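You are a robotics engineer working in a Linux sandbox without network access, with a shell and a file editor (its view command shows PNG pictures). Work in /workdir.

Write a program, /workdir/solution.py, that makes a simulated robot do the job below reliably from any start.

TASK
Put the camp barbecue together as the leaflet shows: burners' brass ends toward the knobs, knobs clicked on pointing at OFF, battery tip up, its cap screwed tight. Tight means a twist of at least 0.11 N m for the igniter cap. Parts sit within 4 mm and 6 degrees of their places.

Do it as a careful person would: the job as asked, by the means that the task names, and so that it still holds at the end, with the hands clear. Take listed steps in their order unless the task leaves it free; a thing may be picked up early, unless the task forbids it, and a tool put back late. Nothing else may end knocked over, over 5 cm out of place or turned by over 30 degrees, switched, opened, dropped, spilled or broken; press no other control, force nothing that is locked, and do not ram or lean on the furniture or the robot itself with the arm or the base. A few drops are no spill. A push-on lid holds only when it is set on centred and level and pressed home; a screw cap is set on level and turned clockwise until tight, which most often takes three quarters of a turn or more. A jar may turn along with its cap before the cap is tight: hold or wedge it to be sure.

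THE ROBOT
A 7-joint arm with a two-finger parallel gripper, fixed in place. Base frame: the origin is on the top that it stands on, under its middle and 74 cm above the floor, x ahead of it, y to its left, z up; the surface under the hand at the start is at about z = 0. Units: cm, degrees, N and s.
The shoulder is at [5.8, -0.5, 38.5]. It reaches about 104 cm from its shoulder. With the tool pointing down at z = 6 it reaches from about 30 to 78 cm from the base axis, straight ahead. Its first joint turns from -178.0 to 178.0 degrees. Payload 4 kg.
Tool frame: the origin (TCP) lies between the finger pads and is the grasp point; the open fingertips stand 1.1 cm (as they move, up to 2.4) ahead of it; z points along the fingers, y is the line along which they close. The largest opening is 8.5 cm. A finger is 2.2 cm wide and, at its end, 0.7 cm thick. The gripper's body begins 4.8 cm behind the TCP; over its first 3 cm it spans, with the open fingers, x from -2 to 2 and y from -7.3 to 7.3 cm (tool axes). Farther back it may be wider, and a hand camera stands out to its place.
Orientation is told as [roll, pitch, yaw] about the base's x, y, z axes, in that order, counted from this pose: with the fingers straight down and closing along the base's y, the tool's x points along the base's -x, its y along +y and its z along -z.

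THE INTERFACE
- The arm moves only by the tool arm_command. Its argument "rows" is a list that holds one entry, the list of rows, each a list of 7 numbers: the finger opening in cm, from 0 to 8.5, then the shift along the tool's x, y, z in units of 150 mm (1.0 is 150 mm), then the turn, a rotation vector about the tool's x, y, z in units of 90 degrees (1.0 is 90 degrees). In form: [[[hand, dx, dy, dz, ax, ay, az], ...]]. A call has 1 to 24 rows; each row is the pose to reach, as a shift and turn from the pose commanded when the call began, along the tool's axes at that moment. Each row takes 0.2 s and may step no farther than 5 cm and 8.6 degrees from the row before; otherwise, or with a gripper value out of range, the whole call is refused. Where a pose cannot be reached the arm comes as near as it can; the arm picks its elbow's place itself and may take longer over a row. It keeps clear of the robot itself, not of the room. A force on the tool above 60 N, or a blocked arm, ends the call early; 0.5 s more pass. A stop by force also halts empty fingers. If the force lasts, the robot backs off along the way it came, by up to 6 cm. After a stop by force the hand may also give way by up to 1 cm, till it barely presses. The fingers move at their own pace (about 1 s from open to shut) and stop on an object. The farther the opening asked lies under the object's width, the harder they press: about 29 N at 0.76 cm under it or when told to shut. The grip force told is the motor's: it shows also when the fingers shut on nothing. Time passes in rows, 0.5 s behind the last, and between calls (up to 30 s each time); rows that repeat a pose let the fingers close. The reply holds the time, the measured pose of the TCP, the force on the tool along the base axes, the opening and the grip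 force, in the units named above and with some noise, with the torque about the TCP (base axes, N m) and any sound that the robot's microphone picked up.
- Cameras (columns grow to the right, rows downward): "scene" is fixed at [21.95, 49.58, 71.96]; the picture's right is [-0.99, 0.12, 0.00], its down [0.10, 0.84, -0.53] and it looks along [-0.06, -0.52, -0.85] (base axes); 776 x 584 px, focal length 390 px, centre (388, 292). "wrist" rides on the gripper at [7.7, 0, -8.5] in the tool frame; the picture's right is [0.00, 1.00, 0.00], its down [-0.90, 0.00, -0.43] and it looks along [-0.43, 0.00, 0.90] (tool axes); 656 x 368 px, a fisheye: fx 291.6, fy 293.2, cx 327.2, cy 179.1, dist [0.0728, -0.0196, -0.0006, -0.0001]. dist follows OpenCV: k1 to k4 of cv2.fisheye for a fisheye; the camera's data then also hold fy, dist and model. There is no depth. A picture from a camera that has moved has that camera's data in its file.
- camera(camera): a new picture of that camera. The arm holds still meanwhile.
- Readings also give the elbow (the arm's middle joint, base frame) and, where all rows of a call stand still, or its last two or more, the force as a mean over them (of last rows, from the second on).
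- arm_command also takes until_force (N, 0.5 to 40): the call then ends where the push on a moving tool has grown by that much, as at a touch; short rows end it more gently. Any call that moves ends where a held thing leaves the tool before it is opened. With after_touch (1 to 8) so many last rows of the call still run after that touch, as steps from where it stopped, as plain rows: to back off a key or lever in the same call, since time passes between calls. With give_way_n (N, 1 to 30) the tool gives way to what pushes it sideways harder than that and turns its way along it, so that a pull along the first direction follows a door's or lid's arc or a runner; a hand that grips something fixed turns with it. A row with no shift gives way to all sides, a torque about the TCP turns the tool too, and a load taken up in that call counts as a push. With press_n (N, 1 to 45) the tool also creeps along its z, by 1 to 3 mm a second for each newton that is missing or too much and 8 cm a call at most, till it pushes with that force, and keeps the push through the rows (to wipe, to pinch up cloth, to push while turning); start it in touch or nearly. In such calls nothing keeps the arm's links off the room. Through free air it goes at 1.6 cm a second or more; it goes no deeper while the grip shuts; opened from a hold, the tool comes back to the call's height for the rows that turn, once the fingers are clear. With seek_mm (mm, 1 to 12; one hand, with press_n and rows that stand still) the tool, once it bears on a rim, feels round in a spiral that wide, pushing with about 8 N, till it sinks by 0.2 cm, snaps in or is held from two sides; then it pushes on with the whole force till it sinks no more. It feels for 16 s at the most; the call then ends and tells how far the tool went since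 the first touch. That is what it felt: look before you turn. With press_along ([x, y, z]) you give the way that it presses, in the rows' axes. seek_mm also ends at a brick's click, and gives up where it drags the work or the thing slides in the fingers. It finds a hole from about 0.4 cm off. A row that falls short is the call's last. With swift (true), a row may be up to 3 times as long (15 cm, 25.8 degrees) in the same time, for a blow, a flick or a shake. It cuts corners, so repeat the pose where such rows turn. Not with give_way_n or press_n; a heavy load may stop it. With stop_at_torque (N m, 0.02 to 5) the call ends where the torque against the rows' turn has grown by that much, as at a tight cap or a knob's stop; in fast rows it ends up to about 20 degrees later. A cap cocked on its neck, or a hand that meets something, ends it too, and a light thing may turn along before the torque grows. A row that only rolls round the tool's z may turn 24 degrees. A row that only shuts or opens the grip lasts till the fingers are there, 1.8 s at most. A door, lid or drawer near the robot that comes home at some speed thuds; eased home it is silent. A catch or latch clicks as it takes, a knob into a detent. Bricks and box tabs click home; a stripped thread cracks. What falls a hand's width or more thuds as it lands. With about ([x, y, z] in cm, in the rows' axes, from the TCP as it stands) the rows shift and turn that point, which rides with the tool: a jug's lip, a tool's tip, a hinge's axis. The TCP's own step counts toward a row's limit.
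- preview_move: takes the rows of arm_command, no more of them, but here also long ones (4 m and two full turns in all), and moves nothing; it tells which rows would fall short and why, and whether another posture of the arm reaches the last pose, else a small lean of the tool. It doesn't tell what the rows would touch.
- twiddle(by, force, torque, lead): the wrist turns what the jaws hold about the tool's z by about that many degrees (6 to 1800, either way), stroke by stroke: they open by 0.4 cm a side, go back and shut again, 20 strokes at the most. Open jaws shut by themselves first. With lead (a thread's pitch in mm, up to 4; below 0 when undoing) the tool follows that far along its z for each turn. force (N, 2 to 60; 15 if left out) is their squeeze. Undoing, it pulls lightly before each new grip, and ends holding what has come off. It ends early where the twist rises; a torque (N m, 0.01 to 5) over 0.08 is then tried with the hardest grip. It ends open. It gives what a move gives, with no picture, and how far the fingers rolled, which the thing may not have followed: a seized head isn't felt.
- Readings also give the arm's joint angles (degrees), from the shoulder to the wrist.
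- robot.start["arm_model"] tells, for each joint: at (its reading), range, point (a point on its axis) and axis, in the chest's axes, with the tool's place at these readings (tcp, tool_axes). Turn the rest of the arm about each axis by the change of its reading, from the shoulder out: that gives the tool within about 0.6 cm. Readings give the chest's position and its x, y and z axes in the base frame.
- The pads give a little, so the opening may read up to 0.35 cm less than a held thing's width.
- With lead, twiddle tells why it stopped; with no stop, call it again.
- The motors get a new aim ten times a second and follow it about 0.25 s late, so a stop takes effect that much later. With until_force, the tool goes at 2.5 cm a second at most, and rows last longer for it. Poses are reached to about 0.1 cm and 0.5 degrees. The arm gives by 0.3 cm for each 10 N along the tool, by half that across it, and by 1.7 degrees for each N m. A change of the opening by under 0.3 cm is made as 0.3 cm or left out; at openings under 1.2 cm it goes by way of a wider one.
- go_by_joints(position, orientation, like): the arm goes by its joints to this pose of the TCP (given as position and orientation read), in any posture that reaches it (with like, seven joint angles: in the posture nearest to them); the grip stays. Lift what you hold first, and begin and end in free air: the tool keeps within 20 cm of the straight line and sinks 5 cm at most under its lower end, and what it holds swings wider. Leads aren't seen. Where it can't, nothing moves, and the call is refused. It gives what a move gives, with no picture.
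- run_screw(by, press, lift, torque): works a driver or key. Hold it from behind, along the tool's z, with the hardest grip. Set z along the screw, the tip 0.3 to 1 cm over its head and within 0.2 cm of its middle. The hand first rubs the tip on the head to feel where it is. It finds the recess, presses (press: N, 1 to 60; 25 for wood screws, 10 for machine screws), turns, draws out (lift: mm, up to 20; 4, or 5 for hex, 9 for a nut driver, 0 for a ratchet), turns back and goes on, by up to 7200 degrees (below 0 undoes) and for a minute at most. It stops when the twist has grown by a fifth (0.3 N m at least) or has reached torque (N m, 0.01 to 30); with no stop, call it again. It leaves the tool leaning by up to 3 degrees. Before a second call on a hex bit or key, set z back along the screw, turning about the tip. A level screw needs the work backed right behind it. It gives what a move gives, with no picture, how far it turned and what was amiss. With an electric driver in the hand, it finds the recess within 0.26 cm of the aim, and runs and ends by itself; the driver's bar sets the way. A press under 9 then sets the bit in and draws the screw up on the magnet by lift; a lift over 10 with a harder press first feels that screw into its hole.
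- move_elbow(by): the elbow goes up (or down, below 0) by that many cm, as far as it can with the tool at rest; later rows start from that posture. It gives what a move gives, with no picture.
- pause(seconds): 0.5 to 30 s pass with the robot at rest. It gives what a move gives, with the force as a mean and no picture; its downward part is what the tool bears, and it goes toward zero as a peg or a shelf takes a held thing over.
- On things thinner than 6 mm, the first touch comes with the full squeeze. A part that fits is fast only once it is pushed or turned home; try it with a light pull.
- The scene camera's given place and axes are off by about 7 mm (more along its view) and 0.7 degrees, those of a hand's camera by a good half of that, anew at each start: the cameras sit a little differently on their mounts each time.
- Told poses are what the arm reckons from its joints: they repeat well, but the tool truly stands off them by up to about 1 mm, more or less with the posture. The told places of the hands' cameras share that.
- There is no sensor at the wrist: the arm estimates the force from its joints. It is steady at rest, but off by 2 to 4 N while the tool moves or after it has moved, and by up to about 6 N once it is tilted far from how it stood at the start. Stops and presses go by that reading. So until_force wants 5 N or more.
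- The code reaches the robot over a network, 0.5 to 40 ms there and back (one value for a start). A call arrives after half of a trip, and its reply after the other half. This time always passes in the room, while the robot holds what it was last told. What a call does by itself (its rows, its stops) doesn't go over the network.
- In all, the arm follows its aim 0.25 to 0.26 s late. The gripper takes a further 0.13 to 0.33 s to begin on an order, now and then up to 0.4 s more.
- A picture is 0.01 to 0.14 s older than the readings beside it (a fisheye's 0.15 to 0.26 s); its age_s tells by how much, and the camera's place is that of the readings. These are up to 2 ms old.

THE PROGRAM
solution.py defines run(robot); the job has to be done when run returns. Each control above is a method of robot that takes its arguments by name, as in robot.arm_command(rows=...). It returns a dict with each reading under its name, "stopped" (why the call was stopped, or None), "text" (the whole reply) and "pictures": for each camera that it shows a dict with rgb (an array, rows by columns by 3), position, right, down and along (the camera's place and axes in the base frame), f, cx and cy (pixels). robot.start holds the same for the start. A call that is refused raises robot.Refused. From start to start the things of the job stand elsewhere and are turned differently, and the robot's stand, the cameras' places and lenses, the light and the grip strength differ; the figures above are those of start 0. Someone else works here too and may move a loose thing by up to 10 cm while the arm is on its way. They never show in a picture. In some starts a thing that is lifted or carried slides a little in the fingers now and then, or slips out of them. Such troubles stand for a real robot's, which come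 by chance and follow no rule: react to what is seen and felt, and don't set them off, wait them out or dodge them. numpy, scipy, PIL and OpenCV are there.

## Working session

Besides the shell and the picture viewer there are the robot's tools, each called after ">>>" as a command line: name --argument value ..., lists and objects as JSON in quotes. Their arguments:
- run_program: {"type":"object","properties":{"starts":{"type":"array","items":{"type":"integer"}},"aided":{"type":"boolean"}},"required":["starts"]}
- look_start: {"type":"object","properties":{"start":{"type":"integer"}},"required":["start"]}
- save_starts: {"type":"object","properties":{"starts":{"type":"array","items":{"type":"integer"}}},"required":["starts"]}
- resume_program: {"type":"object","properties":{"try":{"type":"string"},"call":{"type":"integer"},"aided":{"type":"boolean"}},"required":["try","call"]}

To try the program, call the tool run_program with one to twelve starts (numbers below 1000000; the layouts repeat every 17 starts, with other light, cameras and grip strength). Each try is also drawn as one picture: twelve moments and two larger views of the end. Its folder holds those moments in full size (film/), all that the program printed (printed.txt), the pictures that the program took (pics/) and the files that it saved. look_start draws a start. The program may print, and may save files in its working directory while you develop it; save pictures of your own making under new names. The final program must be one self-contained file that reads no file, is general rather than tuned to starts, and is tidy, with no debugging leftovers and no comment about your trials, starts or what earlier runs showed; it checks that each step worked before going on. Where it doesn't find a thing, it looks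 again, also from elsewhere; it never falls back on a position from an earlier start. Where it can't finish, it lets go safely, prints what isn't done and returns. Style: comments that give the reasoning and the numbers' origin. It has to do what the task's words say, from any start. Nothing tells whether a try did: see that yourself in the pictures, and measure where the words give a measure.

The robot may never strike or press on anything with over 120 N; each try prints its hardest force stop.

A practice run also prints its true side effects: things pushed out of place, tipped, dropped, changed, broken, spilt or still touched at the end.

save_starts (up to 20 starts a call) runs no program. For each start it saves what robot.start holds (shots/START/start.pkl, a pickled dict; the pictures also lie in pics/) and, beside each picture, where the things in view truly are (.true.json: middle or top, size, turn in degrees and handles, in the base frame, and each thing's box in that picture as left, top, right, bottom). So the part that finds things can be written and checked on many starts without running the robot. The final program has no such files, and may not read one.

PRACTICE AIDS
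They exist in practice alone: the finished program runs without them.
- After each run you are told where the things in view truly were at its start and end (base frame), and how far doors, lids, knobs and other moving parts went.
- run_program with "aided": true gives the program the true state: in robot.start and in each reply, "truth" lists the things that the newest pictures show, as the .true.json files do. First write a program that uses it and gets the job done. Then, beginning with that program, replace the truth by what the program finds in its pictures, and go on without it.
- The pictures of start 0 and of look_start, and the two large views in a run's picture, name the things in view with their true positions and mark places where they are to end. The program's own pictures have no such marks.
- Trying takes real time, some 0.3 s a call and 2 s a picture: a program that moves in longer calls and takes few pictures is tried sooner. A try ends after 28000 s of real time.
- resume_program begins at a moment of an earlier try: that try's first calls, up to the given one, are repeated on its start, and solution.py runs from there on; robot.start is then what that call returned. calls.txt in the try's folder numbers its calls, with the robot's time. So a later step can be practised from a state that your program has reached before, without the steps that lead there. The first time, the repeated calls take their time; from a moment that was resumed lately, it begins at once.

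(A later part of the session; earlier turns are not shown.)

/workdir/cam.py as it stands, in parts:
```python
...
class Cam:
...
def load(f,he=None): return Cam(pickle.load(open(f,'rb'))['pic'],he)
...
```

View /workdir/tmp/v.png

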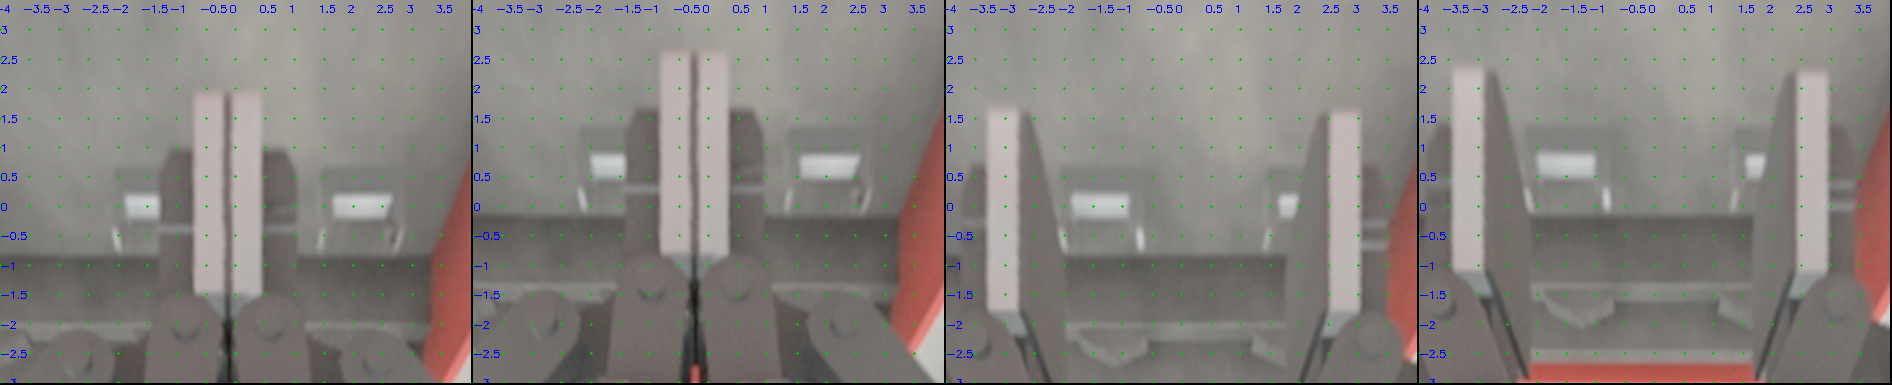

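```bash
cd /workdir; cat > r6.py <<'EOF'
from cam import *
for f in sorted(glob.glob('runs/00[67]_start4/*.pkl'))[::2]+glob.glob('runs/008*/w[05].pkl'):
    d=pickle.load(open(f,'rb'));cm=Cam(d['pic']);R=d['R']
    print(f[-12:],R.T@(cm.p-d['p']),Rot.from_matrix(R.T@cm.R).as_euler('xyz',degrees=True),cm.p-d['p']-R@[7.7,0,-8.5],d['p'])
EOF
python3 r6.py
```

```text
art4/b00.pkl [ 7.635 -0.123 -8.523] [-25.439  -0.045  90.02 ] [-0.135  0.039  0.013] [46.88  1.57 30.44]
art4/b02.pkl [ 7.634 -0.095 -8.544] [-25.452  -0.04   89.986] [-0.112  0.021  0.046] [45.7   0.39 18.75]
art4/b04.pkl [ 7.65  -0.108 -8.542] [-25.414  -0.057  89.944] [-0.111  0.042  0.043] [44.97 12.52 15.68]
art4/b06.pkl [ 7.602 -0.112 -8.528] [-25.404  -0.068  90.028] [-0.148  0.01   0.029] [57.8  -0.23 15.65]
art4/b08.pkl [ 7.571  0.1   -8.554] [-25.587  -0.128  90.014] [-0.163  0.022  0.049] [53.83  7.74 18.33]
art4/b10.pkl [ 7.576  0.047 -8.545] [-25.535  -0.042  90.011] [-0.12   0.053  0.05 ] [46.34 15.31 14.95]
art4/b12.pkl [ 7.722  0.14  -8.547] [-25.55    0.064  89.982] [-0.114  0.083  0.048] [52.36 -5.65 18.35]
art4/b14.pkl [ 7.737  0.129 -8.538] [-25.586   0.065  89.973] [-0.116  0.066  0.038] [39.66  7.08 18.28]
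art4/b16.pkl [ 7.728  0.126 -8.542] [-25.555   0.048  89.988] [-0.107  0.071  0.044] [54.97  9.9  14.06]
art4/b00.pkl [ 7.68  -0.116 -8.599] [-25.383  -0.009  90.038] [-0.125  0.04   0.081] [50.78 -0.02 19.46]
art4/b02.pkl [ 7.591 -0.129 -8.505] [-25.424  -0.009  89.958] [-0.156  0.026  0.059] [58.55  7.91 22.23]
art4/b04.pkl [ 7.566  0.069 -8.54 ] [-25.544  -0.062  89.978] [-0.144  0.046  0.04 ] [54.01  8.27 22.08]
art4/b06.pkl [ 7.785  0.121 -8.525] [-25.574   0.002  89.965] [-0.132  0.038  0.058] [62.35 11.55 19.52]
art4/b08.pkl [ 7.724  0.114 -8.545] [-25.6     0.065  90.019] [-0.111  0.05   0.027] [54.49  3.67 22.2 ]
art4/b10.pkl [ 7.699  0.13  -8.566] [-25.633   0.061  89.987] [-0.111  0.073  0.06 ] [47.53  2.24 17.51]
t4/cap16.pkl [ 7.533 -0.01  -8.483] [-25.379  -0.105  89.939] [-0.146  0.01   0.082] [53.54 19.84 11.09]
/grate29.pkl [ 7.731 -0.118 -8.597] [-25.448   0.065  90.008] [-0.14  -0.011  0.068] [ 74.84 -19.03  13.37]
/guard22.pkl [ 7.546  0.072 -8.569] [-25.485  -0.092  90.009] [-0.17   0.056  0.041] [16.7  48.25  8.25]
4/knob12.pkl [ 7.632 -0.101 -8.538] [-25.401  -0.033  90.002] [-0.109 -0.005  0.067] [63.26 12.26 10.94]
4/knob14.pkl [ 7.66   0.139 -8.569] [-25.563   0.054  89.979] [-0.126  0.059  0.079] [64.16 14.92 10.68]
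/plate24.pkl [ 7.619 -0.092 -8.557] [-25.348  -0.077  90.037] [-0.128  0.002  0.042] [ 68.5  -10.63  12.37]
/plate26.pkl [ 7.738  0.117 -8.58 ] [-25.619   0.023  89.968] [-0.127  0.038  0.062] [70.21 -9.03 13.67]
4/tube18.pkl [ 7.55  -0.107 -8.49 ] [-25.373  -0.04   90.002] [-0.162  0.002  0.088] [41.92 32.56  9.9 ]
tart4/w0.pkl [ 7.637 -0.127 -8.53 ] [-25.412  -0.003  89.991] [-0.135  0.045  0.03 ] [50.    0.02 18.97]
tart4/w5.pkl [ 7.637 -0.127 -8.53 ] [-25.415  -0.003  89.991] [-0.135  0.045  0.03 ] [50.    0.02 18.98]
```

```bash
cd /workdir && ls && cat base.py && cat cam.py && cat ba.py && cat solution.py
```

```text
ba.py
base.py
cam.py
pics
r1.py
r2.py
r3.py
r4.py
r5.py
r6.py
runs
shots
solution.py
start0
t1.py
tmp
view.py
vp.py
import numpy as np, cv2, pickle
from scipy.spatial.transform import Rotation as Rot
R0=np.diag([-1.,1.,-1.])
def rz(a): return Rot.from_euler('z',a,degrees=True).as_matrix()
def ry(a): return Rot.from_euler('y',a,degrees=True).as_matrix()
def rx(a): return Rot.from_euler('x',a,degrees=True).as_matrix()
def ori2R(o): return Rot.from_euler('xyz',o,degrees=True).as_matrix()@R0
def R2ori(R): return Rot.from_matrix(R@R0.T).as_euler('xyz',degrees=True)
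def down(yaw,pitch=0): return rz(yaw)@ry(pitch)@R0
class Arm:
    def __init__(s,robot):
        s.r=robot; s.take(robot.start); s.hand=8.5; s.n=0
    def take(s,o):
        s.o=o
        if 'position' in o:
            s.p=np.array(o['position'],float); s.R=ori2R(o['orientation']); s.q=np.array(o['joint angles'])
        return o
    def rows(s,p,R,hand,step=4.5,astep=8):
        d=s.R.T@(np.array(p,float)-s.p); rv=Rot.from_matrix(s.R.T@R).as_rotvec(degrees=True)
        n=int(max(1,np.ceil(np.linalg.norm(d)/step),np.ceil(np.linalg.norm(rv)/astep)))
        return [[hand,*(d*k/n/15),*(rv*k/n/90)] for k in range(1,n+1)]
    def move(s,p,R=None,hand=None,step=4.5,**kw):
        if R is None: R=s.R
        if hand is not None: s.hand=hand
        while True:
            rows=s.rows(p,R,s.hand,step)
            o=s.take(s.r.arm_command(rows=[[list(map(float,r)) for r in rows[:24]]],**kw))
            if len(rows)<=24 or o['stopped']: break
        print('move',np.round(p,2),'->',s.p,o['orientation'],o['stopped'],s.q,'F',o['wrist_force'],'w',o['width'])
        return o
    def grip(s,w,n=1):
        s.hand=w
        o=s.take(s.r.arm_command(rows=[[[w,0,0,0,0,0,0]]*n]))
        print('grip',w,o['width'],o['grip_force'])
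        return o
    def snap(s,name,cam='wrist'):
        o=s.r.camera(camera=cam)
        pic=o['pictures'][cam]
        pickle.dump(dict(pic=pic,p=s.p,R=s.R,truth=o.get('truth')),open(name+'.pkl','wb'))
        return pic
class Kin:
    def __init__(s,start):
        m=start['arm_model']; s.at=np.array(m['at']); s.rng=np.array(m['range'])
        c=np.array(start['chest position']); 
        s.pt=np.array(m['point'])+c; s.ax=np.array(m['axis']); s.ax/=np.linalg.norm(s.ax,axis=1)[:,None]
        s.tcp=np.array(m['tcp'])+c; s.R=Rot.from_matrix(np.array(m['tool_axes']).T).as_matrix()
    def fk(s,q):
        R=np.eye(3);t=np.zeros(3);P=[];A=[]
        for i in range(7):
            P.append(R@s.pt[i]+t);A.append(R@s.ax[i])
            Ri=cv2.Rodrigues(s.ax[i]*np.radians(q[i]-s.at[i]))[0]
            t=t+R@(s.pt[i]-Ri@s.pt[i]);R=R@Ri
        return R@s.tcp+t,R@s.R,np.array(P),np.array(A)
    def ik(s,p,R,q0,fix=(2,),it=60):
        q=np.array(q0,float);free=[i for i in range(7) if i not in fix]
        for k in range(it):
            pp,RR,P,A=s.fk(q)
            e=np.r_[p-pp,20*cv2.Rodrigues(R@RR.T)[0].ravel()]
            if np.linalg.norm(e)<.01:break
            J=np.vstack([np.cross(A,pp-P).T,20*A.T])[:,free]
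            dq=np.degrees(J.T@np.linalg.solve(J@J.T+1.0*np.eye(6),e))
            q[free]+=dq*min(1,20/np.abs(dq).max())
            q[6]=(q[6]+180)%360-180
            q[:6]=np.clip(q[:6],s.rng[:6,0],s.rng[:6,1])
        return q,np.linalg.norm(e)
    def upright(s,p,R):
        az=np.degrees(np.arctan2(p[1],p[0]-6))
        yaw=np.degrees(np.arctan2(-R[0,1],R[1,1]))
        return s.ik(np.array(p,float),R,[az,35,0,85,0,60,(yaw-az)%360-180])
def jgo(a,k,p,R):
    q,e=k.upright(p,R)
    try:
        o=a.take(a.r.go_by_joints(position=[float(x) for x in p],orientation=[float(x) for x in R2ori(R)],like=[float(x) for x in q]))
        print('jgo',np.round(p,1),np.round(q),round(e,2),'->',a.p,o['orientation'],a.q,o['stopped'],'t',o['t'])
    except a.r.Refused as ex:
        print('refused',np.round(p,1),np.round(q),e,ex)
CAMP=np.array([7.7,0,-8.5]); CAMR=np.array([[0,1,0],[-.903,0,-.43],[-.43,0,.903]]).T
def cam_pose(eye,target,up):
    al=np.array(target,float)-eye; al/=np.linalg.norm(al)
    dn=-np.array(up,float); dn=dn-al*(dn@al); dn/=np.linalg.norm(dn)
    Rc=np.c_[np.cross(dn,al),dn,al]
    R=Rot.from_matrix(Rc@CAMR.T).as_matrix()
    return eye-R@CAMP,R
def settle(a): a.take(a.r.pause(seconds=0.5))
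def goto(a,k,p,R):
    q,e=k.upright(p,R)
    if e>.1 or abs(q[6])>172: print('unreachable',p,q,e); return False
    if np.abs(q-a.q).max()>100: 
        a.move([a.p[0],a.p[1],max(a.p[2],28)]); 
        pp=np.array(p,float);pp[2]=max(pp[2],28); jgo(a,k,pp,R)
    a.move(p,R); settle(a); return True
import numpy as np, cv2, pickle, glob
from scipy.spatial.transform import Rotation as Rot
from scipy.optimize import least_squares
np.set_printoptions(precision=3,suppress=True,linewidth=170)
def rz(a): return Rot.from_euler('z',a,degrees=True).as_matrix()
class Cam:
    def __init__(s,pic,he=None):
        s.pic=pic; s.rgb=pic['rgb']
        s.R0=Rot.from_matrix(np.c_[pic['right'],pic['down'],pic['along']]).as_matrix(); s.p0=np.array(pic['position'],float)
        s.fx=pic['f'];s.fy=pic.get('fy',pic['f']);s.c=np.array([pic['cx'],pic['cy']]);s.k=pic.get('dist') if pic.get('model')=='fisheye' else None
        s.set(np.zeros(6) if he is None else he)
    def set(s,he):
        s.p=s.p0+s.R0@he[:3]; s.R=s.R0@cv2.Rodrigues(np.radians(he[3:6]))[0]; return s
    def proj(s,P):
        Q=(np.asarray(P,float)-s.p)@s.R
        if s.k is None: return Q[...,:2]/Q[...,2:]*[s.fx,s.fy]+s.c-.5
        r=np.hypot(Q[...,0],Q[...,1])+1e-9; t=np.arctan2(r,Q[...,2]); t2=t*t;k=s.k
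        d=t*(1+t2*(k[0]+t2*(k[1]+t2*(k[2]+t2*k[3]))))/r
        return Q[...,:2]*d[...,None]*[s.fx,s.fy]+s.c
    def ray(s,uv):
        if s.k is None:
            m=(np.asarray(uv,float)-s.c+.5)/[s.fx,s.fy]; v=np.concatenate([m,np.ones_like(m[...,:1])],-1); v/=np.linalg.norm(v,axis=-1,keepdims=True); return v@s.R.T
        m=(np.asarray(uv,float)-s.c)/[s.fx,s.fy]; d=np.linalg.norm(m,axis=-1)+1e-9; t=d.copy();k=s.k
        for _ in range(10):
            t2=t*t; t=d/(1+t2*(k[0]+t2*(k[1]+t2*(k[2]+t2*k[3]))))
        return np.concatenate([m*(np.sin(t)/d)[...,None],np.cos(t)[...,None]],-1)@s.R.T
    def hit(s,uv,z):
        v=s.ray(uv); return s.p+v*((z-s.p[2])/v[...,2])[...,None]
    def rect(s,o,ex,ey,xr,yr,res):
        xs=np.arange(xr[0],xr[1],res);ys=np.arange(yr[1],yr[0],-res)
        P=o+xs[None,:,None]*ex+ys[:,None,None]*ey
        uv=s.proj(P).astype(np.float32)
        return cv2.remap(s.rgb,uv[...,0],uv[...,1],cv2.INTER_CUBIC)
def load(f,he=None): return Cam(pickle.load(open(f,'rb'))['pic'],he)
def grid(im,xr,yr,res,step=1):
    im=im.copy()
    for x in np.arange(np.ceil(xr[0]/step)*step,xr[1],step):
        u=int(round((x-xr[0])/res))
        for y in np.arange(np.ceil(yr[0]/step)*step,yr[1],step):
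            v=int(round((yr[1]-y)/res)); cv2.circle(im,(u,v),1,(0,200,0),-1)
        cv2.putText(im,f'{x:g}',(u-6,12),0,.35,(0,0,255),1)
    for y in np.arange(np.ceil(yr[0]/step)*step,yr[1],step):
        v=int(round((yr[1]-y)/res)); cv2.putText(im,f'{y:g}',(0,v+4),0,.35,(0,0,255),1)
    return im
def gam(im,g=.6): return (255*(im/255.)**g).astype(np.uint8)
def save(ims,cols,f='tmp/v.png'):
    H=max(i.shape[0] for i in ims);W=max(i.shape[1] for i in ims)
    ims=[cv2.copyMakeBorder(i,0,H-i.shape[0]+2,0,W-i.shape[1]+2,cv2.BORDER_CONSTANT) for i in ims]
    while len(ims)%cols: ims.append(ims[0]*0)
    cv2.imwrite(f,np.vstack([np.hstack(ims[k:k+cols]) for k in range(0,len(ims),cols)])[:,:,::-1])
from cam import *
cs=[load(f) for f in sorted(glob.glob('runs/00[67]_start4/b*.pkl'))]
B=rz(135);c=np.array([47.1,1.8,0])
# blobs: white on red
obs=[]
nom=np.array([[-10.3,-9.5,9.6],[-3.8,-9.5,9.6],[2.7,-9.5,9.6]])
for i,cm in enumerate(cs):
    g=cm.rgb[...,1].astype(np.float32)
    for j,n in enumerate(nom):
        P=c+B@n; uv=cm.proj(P)
        if not(20<uv[0]<636 and 15<uv[1]<215): continue
        for it in range(3):
            an=np.linspace(0,2*np.pi,48,endpoint=False); rr=np.arange(.5,2.0,.02)
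            Q=P+np.stack([np.cos(an),np.sin(an),0*an],1)[:,None]*rr[None,:,None]
            m=cm.proj(Q).astype(np.float32); pr=cv2.remap(cm.rgb[...,2].astype(np.float32),m[...,0],m[...,1],cv2.INTER_CUBIC)
            gr=-np.gradient(cv2.GaussianBlur(pr,(11,1),2.5),axis=1); k=gr.argmax(1)
            E=Q[np.arange(48),k,:2]
            r=least_squares(lambda x:np.linalg.norm(E-x[:2],axis=1)-x[2],[*P[:2],1],loss='cauchy',f_scale=.02)
            P=np.r_[r.x[:2],P[2]]
        ok=(np.abs(r.fun)<.04).mean()
        
        if ok>.6: obs.append((i,j,cm.proj(P),r.x[2]/(cm.p[2]-P[2])))
def res(x):
    for cm in cs: cm.set(x[:6])
    return np.concatenate([cs[i].proj(c+B@x[6+3*j:9+3*j])-uv for i,j,uv,_ in obs]+[x[:6]*.02])
r=least_squares(res,np.r_[np.zeros(6),nom.ravel()],loss='soft_l1',f_scale=.5)
print(r.x[:6],r.x[6:].reshape(3,3),np.std(r.fun));print(r.fun[:-6].reshape(-1,2).T)
print([round(k*(cs[i].p[2]-r.x[8+3*j]),3) for i,j,uv,k in obs])
np.save('tmp/he4.npy',r.x)
import numpy as np, cv2, pickle
from scipy.spatial.transform import Rotation as Rot
R0=np.diag([-1.,1.,-1.])
def rz(a): return Rot.from_euler('z',a,degrees=True).as_matrix()
def ry(a): return Rot.from_euler('y',a,degrees=True).as_matrix()
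def rx(a): return Rot.from_euler('x',a,degrees=True).as_matrix()
def ori2R(o): return Rot.from_euler('xyz',o,degrees=True).as_matrix()@R0
def R2ori(R): return Rot.from_matrix(R@R0.T).as_euler('xyz',degrees=True)
def down(yaw,pitch=0): return rz(yaw)@ry(pitch)@R0
class Arm:
    def __init__(s,robot):
        s.r=robot; s.take(robot.start); s.hand=8.5; s.n=0
    def take(s,o):
        s.o=o
        if 'position' in o:
            s.p=np.array(o['position'],float); s.R=ori2R(o['orientation']); s.q=np.array(o['joint angles'])
        return o
    def rows(s,p,R,hand,step=4.5,astep=8):
        d=s.R.T@(np.array(p,float)-s.p); rv=Rot.from_matrix(s.R.T@R).as_rotvec(degrees=True)
        n=int(max(1,np.ceil(np.linalg.norm(d)/step),np.ceil(np.linalg.norm(rv)/astep)))
        return [[hand,*(d*k/n/15),*(rv*k/n/90)] for k in range(1,n+1)]
    def move(s,p,R=None,hand=None,step=4.5,**kw):
        if R is None: R=s.R
        if hand is not None: s.hand=hand
        while True:
            rows=s.rows(p,R,s.hand,step)
            o=s.take(s.r.arm_command(rows=[[list(map(float,r)) for r in rows[:24]]],**kw))
            if len(rows)<=24 or o['stopped']: break
        print('move',np.round(p,2),'->',s.p,o['orientation'],o['stopped'],s.q,'F',o['wrist_force'],'w',o['width'])
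        return o
    def grip(s,w,n=1):
        s.hand=w
        o=s.take(s.r.arm_command(rows=[[[w,0,0,0,0,0,0]]*n]))
        print('grip',w,o['width'],o['grip_force'])
        return o
    def snap(s,name,cam='wrist'):
        o=s.r.camera(camera=cam)
        pic=o['pictures'][cam]
        pickle.dump(dict(pic=pic,p=s.p,R=s.R,truth=o.get('truth')),open(name+'.pkl','wb'))
        return pic
class Kin:
    def __init__(s,start):
        m=start['arm_model']; s.at=np.array(m['at']); s.rng=np.array(m['range'])
        c=np.array(start['chest position']); 
        s.pt=np.array(m['point'])+c; s.ax=np.array(m['axis']); s.ax/=np.linalg.norm(s.ax,axis=1)[:,None]
        s.tcp=np.array(m['tcp'])+c; s.R=Rot.from_matrix(np.array(m['tool_axes']).T).as_matrix()
    def fk(s,q):
        R=np.eye(3);t=np.zeros(3);P=[];A=[]
        for i in range(7):
            P.append(R@s.pt[i]+t);A.append(R@s.ax[i])
            Ri=cv2.Rodrigues(s.ax[i]*np.radians(q[i]-s.at[i]))[0]
            t=t+R@(s.pt[i]-Ri@s.pt[i]);R=R@Ri
        return R@s.tcp+t,R@s.R,np.array(P),np.array(A)
    def ik(s,p,R,q0,fix=(2,),it=60):
        q=np.array(q0,float);free=[i for i in range(7) if i not in fix]
        for k in range(it):
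            pp,RR,P,A=s.fk(q)
            e=np.r_[p-pp,20*cv2.Rodrigues(R@RR.T)[0].ravel()]
            if np.linalg.norm(e)<.01:break
            J=np.vstack([np.cross(A,pp-P).T,20*A.T])[:,free]
            dq=np.degrees(J.T@np.linalg.solve(J@J.T+1.0*np.eye(6),e))
            q[free]+=dq*min(1,20/np.abs(dq).max())
            q[6]=(q[6]+180)%360-180
            q[:6]=np.clip(q[:6],s.rng[:6,0],s.rng[:6,1])
        return q,np.linalg.norm(e)
    def upright(s,p,R):
        az=np.degrees(np.arctan2(p[1],p[0]-6))
        yaw=np.degrees(np.arctan2(-R[0,1],R[1,1]))
        return s.ik(np.array(p,float),R,[az,35,0,85,0,60,(yaw-az)%360-180])
def jgo(a,k,p,R):
    q,e=k.upright(p,R)
    try:
        o=a.take(a.r.go_by_joints(position=[float(x) for x in p],orientation=[float(x) for x in R2ori(R)],like=[float(x) for x in q]))
        print('jgo',np.round(p,1),np.round(q),round(e,2),'->',a.p,o['orientation'],a.q,o['stopped'],'t',o['t'])
    except a.r.Refused as ex:
        print('refused',np.round(p,1),np.round(q),e,ex)
CAMP=np.array([7.7,0,-8.5]); CAMR=np.array([[0,1,0],[-.903,0,-.43],[-.43,0,.903]]).T
def cam_pose(eye,target,up):
    al=np.array(target,float)-eye; al/=np.linalg.norm(al)
    dn=-np.array(up,float); dn=dn-al*(dn@al); dn/=np.linalg.norm(dn)
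    Rc=np.c_[np.cross(dn,al),dn,al]
    R=Rot.from_matrix(Rc@CAMR.T).as_matrix()
    return eye-R@CAMP,R
def settle(a): a.take(a.r.pause(seconds=0.5))
def goto(a,k,p,R):
    q,e=k.upright(p,R)
    if e>.1 or abs(q[6])>172: print('unreachable',p,q,e); return False
    if np.abs(q-a.q).max()>100: 
        a.move([a.p[0],a.p[1],max(a.p[2],28)]); 
        pp=np.array(p,float);pp[2]=max(pp[2],28); jgo(a,k,pp,R)
    a.move(p,R); settle(a); return True
def run(robot):
    np.set_printoptions(precision=2,suppress=True,linewidth=170)
    a=Arm(robot);k=Kin(robot.start)
    P=np.array([50,0,22.]);R=down(225)
    jgo(a,k,P,R)
    def rep(tag):
        print(tag,'dp',a.p-P,'dr',Rot.from_matrix(a.R@R.T).as_rotvec(degrees=True),'F',a.o['wrist_force'],a.o['torque'],'t',a.o['t'])
    def cmd(p,Rn,n,hold=0,**kw):
        nonlocal P,R
        d=R.T@(p-P); rv=Rot.from_matrix(R.T@Rn).as_rotvec(degrees=True)
        rows=[[8.5,*map(float,d*min(j,n)/n/15),*map(float,rv*min(j,n)/n/90)] for j in range(1,n+1+hold)]
        a.take(robot.arm_command(rows=[rows],**kw));P=np.array(p,float);R=Rn
    rep('start')
    for i in range(2): a.take(robot.pause(seconds=.5)); rep('pause')
    for i in range(2): cmd(P,R,1); rep('zero')
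    for d in ([10,0,0],[-10,0,0],[0,10,0],[0,-10,0],[0,0,10],[0,0,-10]):
        cmd(P+d,R,3); rep(str(d)); a.take(robot.pause(seconds=.5)); rep('  pause'); cmd(P,R,1); rep('  zero')
    for d in ([10,0,0],[-10,0,0],[0,0,10],[0,0,-10]):
        cmd(P+d,R,10,3); rep('slow'+str(d))
    for i in range(4): cmd(P+[.05,0,0],R,1); rep('tiny x')
    for i in range(4): cmd(P+[-.05,0,0],R,1); rep('tiny -x')
    for i in range(4): cmd(P,rz(.2)@R,1); rep('tiny yaw')
    for i in range(4): cmd(P,rz(-.2)@R,1); rep('tiny -yaw')
    for i in range(6): cmd(P+[0,0,-.5],R,2); rep('z')
    print(a.o['text'])
    for w in (5,3,2,1.2,.8,0,2.5,2.6,2.9): 
        a.grip(w); print(a.o['t']); a.snap(f'w{w}')
```

```bash
cd /workdir && cat vp.py && ls shots/0 shots/0/pics runs/007_start4 | head -100 && cat shots/0/pics/000_scene.true.json | head -c 3000; head -40 tmp/all.txt
```

```text
import sys,cv2,numpy as np,pickle
# vp.py scale cols gamma files...
scale,cols,g=float(sys.argv[1]),int(sys.argv[2]),float(sys.argv[3])
ims=[]
for f in sys.argv[4:]:
    im=pickle.load(open(f,'rb'))['pic']['rgb'][:,:,::-1] if f.endswith('pkl') else cv2.imread(f)
    im=(255*(im/255.)**g).astype(np.uint8)
    im=cv2.resize(im,None,fx=scale,fy=scale,interpolation=cv2.INTER_CUBIC if scale>1 else cv2.INTER_AREA)
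    cv2.putText(im,f.split('/')[-1][:-4],(4,14),0,.5,(0,255,255),1); ims.append(im)
H=max(i.shape[0] for i in ims);W=max(i.shape[1] for i in ims)
ims=[cv2.copyMakeBorder(i,0,H-i.shape[0],0,W-i.shape[1],cv2.BORDER_CONSTANT) for i in ims]
while len(ims)%cols: ims.append(ims[0]*0)
cv2.imwrite('tmp/v.png',np.vstack([np.hstack(ims[k:k+cols]) for k in range(0,len(ims),cols)]))
runs/007_start4:
b00.pkl
b01.pkl
b02.pkl
b03.pkl
b04.pkl
b05.pkl
b06.pkl
b07.pkl
b08.pkl
b09.pkl
b10.pkl
calls.txt
cap15.pkl
cap16.pkl
film
film.png
grate28.pkl
grate29.pkl
guard20.pkl
guard22.pkl
knob11.pkl
knob12.pkl
knob13.pkl
knob14.pkl
pics
plate23.pkl
plate24.pkl
plate25.pkl
plate26.pkl
printed.txt
solution.py
tube17.pkl
tube18.pkl
tube19.pkl

shots/0:
pics
start.pkl

shots/0/pics:
000_scene.json
000_scene.png
000_scene.true.json
000_wrist.json
000_wrist.png
000_wrist.true.json
{"time_s": 0.0, "things": [{"name": "camp barbecue", "centre": [46.3, -6.5, 5.5], "size": [33.7, 26.4, 10.9], "yaw": 136.0, "tilt": 0, "foot_top_z": [0.0, 10.9], "box": [139, 172, 332, 335]}, {"name": "burner tube", "centre": [36.9, 20.3, 0.8], "size": [2.2, 14.6, 1.6], "yaw": 131.0, "tilt": 0, "foot_top_z": [0.0, 1.6], "box": [255, 339, 321, 401]}, {"name": "burner tube", "centre": [45.3, 29.6, 0.8], "size": [2.2, 14.6, 1.6], "yaw": -137.0, "tilt": 0, "foot_top_z": [0.0, 1.6], "box": [210, 392, 273, 457]}, {"name": "burner tube", "centre": [34.8, 24.6, 0.8], "size": [2.2, 14.6, 1.6], "yaw": 135.0, "tilt": 0, "foot_top_z": [0.0, 1.6], "box": [266, 357, 331, 425]}, {"name": "flame guard", "centre": [28.4, 29.4, 1.1], "size": [4.4, 16.2, 2.1], "yaw": 129.0, "tilt": 0, "foot_top_z": [0.0, 2.1], "box": [293, 372, 376, 454]}, {"name": "flame guard", "centre": [22.5, 33.5, 1.1], "size": [4.4, 16.2, 2.1], "yaw": 133.0, "tilt": 0, "foot_top_z":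 [0.0, 2.1], "box": [329, 388, 408, 478]}, {"name": "flame guard", "centre": [9.0, 39.8, 1.1], "size": [4.4, 16.2, 2.1], "yaw": -105.0, "tilt": 0, "foot_top_z": [0.0, 2.1], "box": [404, 438, 502, 479]}, {"name": "griddle plate", "centre": [72.5, -13.8, 1.1], "size": [8.8, 17.6, 2.2], "yaw": 135.0, "tilt": 0, "foot_top_z": [0.0, 2.2], "box": [85, 213, 166, 284]}, {"name": "grill grate", "centre": [74.5, -27.3, 0.6], "size": [8.8, 17.6, 1.1], "yaw": 129.0, "tilt": 0, "foot_top_z": [0.0, 1.1], "box": [95, 180, 180, 237]}, {"name": "grill grate", "centre": [85.2, -40.3, 0.6], "size": [8.8, 17.6, 1.1], "yaw": -105.0, "tilt": 0, "foot_top_z": [0.0, 1.1], "box": [66, 163, 147, 191]}, {"name": "igniter battery", "centre": [25.0, 12.4, 2.5], "size": [1.4, 1.4, 5.0], "yaw": 77.0, "tilt": 0, "foot_top_z": [0.0, 5.0], "box": [343, 314, 351, 331]}, {"name": "gas knob", "centre": [70.0, -0.4, 1.4], "size": [3.4, 3.4, 2.7], "yaw": 151.0, "tilt": 0, "foot_top_z": [0.0, 2.7], "box": [121, 284, 143, 304]}, {"name": "gas knob", "centre": [62.5, 6.1, 1.4], "size": [3.4, 3.4, 2.7], "yaw": 121.0, "tilt": 0, "foot_top_z": [0.0, 2.7], "box": [151, 308, 174, 328]}, {"name": "gas knob", "centre": [58.5, 11.6, 1.4], "size": [3.4, 3.4, 2.7], "yaw": 149.0, "tilt": 0, "foot_top_z": [0.0, 2.7], "box": [168, 329, 190, 350]}, {"name": "igniter cap", "centre": [51.4, 17.7, 1.5], "size": [3.0, 3.0, 3.0], "yaw": 66.0, "tilt": 0, "foot_top_z": [0.0, 3.0], "box": [201, 354, 222, 374]}, {"name": "battery block", "centre": [30.1, 9.6, 1.1], "size": [4.4, 4.4, 2.2], "yaw": 135.0, "tilt": 0, "foot_top_z": [0.0, 2.2], "box": [307, 301, 338, 331]}]}0 [49.75, 7.51, 38.06] [0.0, -0.1, 0.0] [-24.0, 28.4, -52.8, 85.7, 22.9, 77.1, 149.4] [21.95 49.58 71.96] 390.2 (584, 776, 3) 291.6
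     camp barbecue [46.3, -6.5, 5.5] [33.7, 26.4, 10.9] 136.0 0 {}
     burner tube [36.9, 20.3, 0.8] [2.2, 14.6, 1.6] 131.0 0 {}
     burner tube [45.3, 29.6, 0.8] [2.2, 14.6, 1.6] -137.0 0 {}
     burner tube [34.8, 24.6, 0.8] [2.2, 14.6, 1.6] 135.0 0 {}
     flame guard [28.4, 29.4, 1.1] [4.4, 16.2, 2.1] 129.0 0 {}
     flame guard [22.5, 33.5, 1.1] [4.4, 16.2, 2.1] 133.0 0 {}
     flame guard [9.0, 39.8, 1.1] [4.4, 16.2, 2.1] -105.0 0 {}
     griddle plate [72.5, -13.8, 1.1] [8.8, 17.6, 2.2] 135.0 0 {}
     grill grate [74.5, -27.3, 0.6] [8.8, 17.6, 1.1] 129.0 0 {}
     grill grate [85.2, -40.3, 0.6] [8.8, 17.6, 1.1] -105.0 0 {}
     igniter battery [25.0, 12.4, 2.5] [1.4, 1.4, 5.0] 77.0 0 {}
     gas knob [70.0, -0.4, 1.4] [3.4, 3.4, 2.7] 151.0 0 {}
     gas knob [62.5, 6.1, 1.4] [3.4, 3.4, 2.7] 121.0 0 {}
     gas knob [58.5, 11.6, 1.4] [3.4, 3.4, 2.7] 149.0 0 {}
     igniter cap [51.4, 17.7, 1.5] [3.0, 3.0, 3.0] 66.0 0 {}
     battery block [30.1, 9.6, 1.1] [4.4, 4.4, 2.2] 135.0 0 {}
1 [49.86, -21.7, 31.25] [0.0, 0.0, 0.0] [-6.7, 30.8, 31.4, 86.6, -16.8, 67.4, -139.0] [22.05 64.48 71.33] 359.4 (584, 776, 3) 291.6
     camp barbecue [49.2, -3.7, 5.5] [33.7, 26.4, 10.9] 132.0 0 {}
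     burner tube [43.3, 20.1, 0.8] [2.2, 14.6, 1.6] 142.0 0 {}
     burner tube [41.2, 25.3, 0.8] [2.2, 14.6, 1.6] 134.0 0 {}
     burner tube [34.9, 25.9, 0.8] [2.2, 14.6, 1.6] 131.0 0 {}
     flame guard [30.8, 31.6, 1.1] [4.4, 16.2, 2.1] 137.0 0 {}
     flame guard [18.9, 36.0, 1.1] [4.4, 16.2, 2.1] 105.0 0 {}
     flame guard [12.4, 46.0, 1.1] [4.4, 16.2, 2.1] 128.0 0 {}
     griddle plate [75.4, -12.4, 1.1] [8.8, 17.6, 2.2] 135.0 0 {}
     grill grate [84.2, -19.6, 0.6] [8.8, 17.6, 1.1] 138.0 0 {}
     grill grate [95.5, -28.7, 0.6] [8.8, 17.6, 1.1] -40.0 0 {}
     igniter battery [36.1, 11.3, 2.5] [1.4, 1.4, 5.0] -150.0 0 {}
     gas knob [74.1, 4.6, 1.4] [3.4, 3.4, 2.7] -33.0 0 {}
     gas knob [67.6, 10.2, 1.4] [3.4, 3.4, 2.7] 131.0 0 {}
     gas knob [55.0, 16.2, 1.4] [3.4, 3.4, 2.7] -27.0 0 {}
     igniter cap [61.6, 20.4, 1.5] [3.0, 3.0, 3.0] 159.0 0 {}
     leaflet [71.7, -45.2, 13.3] [42.0, 19.3, 26.5] 133.0 0 {}
2 [53.05, -11.86, 34.14] [0.0, -0.1, 0.0] [17.2, 33.2, 52.6, 84.8, -26.8, 75.1, -142.3] [22.15 64.54 71.29] 297.9 (584, 776, 3) 291.6
     camp barbecue [48.3, -4.5, 5.5] [33.7, 26.4, 10.9] 133.0 0 {}
     burner tube [42.5, 19.6, 0.8] [2.2, 14.6, 1.6] 141.0 0 {}
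     burner tube [37.7, 21.7, 0.8] [2.2, 14.6, 1.6] 134.0 0 {}
     burner tube [37.2, 26.6, 0.8] [2.2, 14.6, 1.6] 134.0 0 {}
     flame guard [26.4, 25.7, 1.1] [4.4, 16.2, 2.1] 146.0 0 {}
```

View /workdir/start0/pics/000_scene.png

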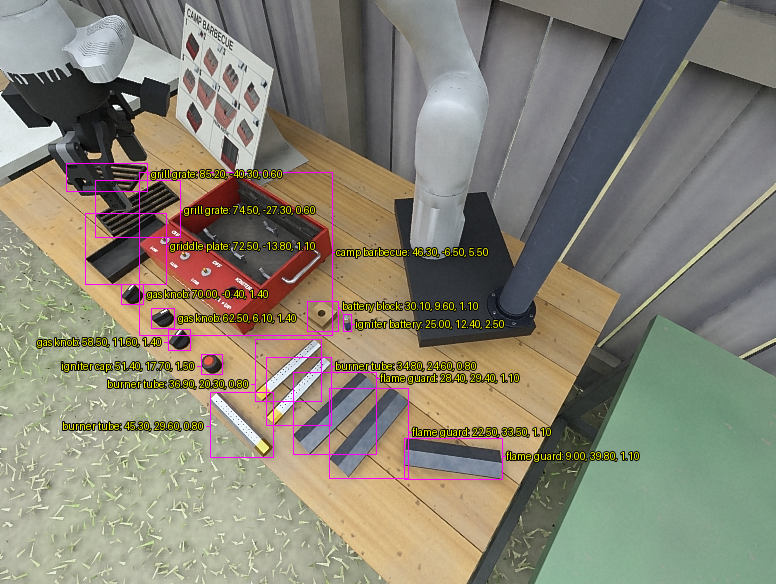

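```bash
cd /workdir && python vp.py 1 3 0.8 runs/007_start4/{b00,b02,b04,b06,b08,b10,knob11,knob13,cap15,tube17,tube19,guard20,plate23,plate25,grate28}.pkl
```

```text
(no output)
```

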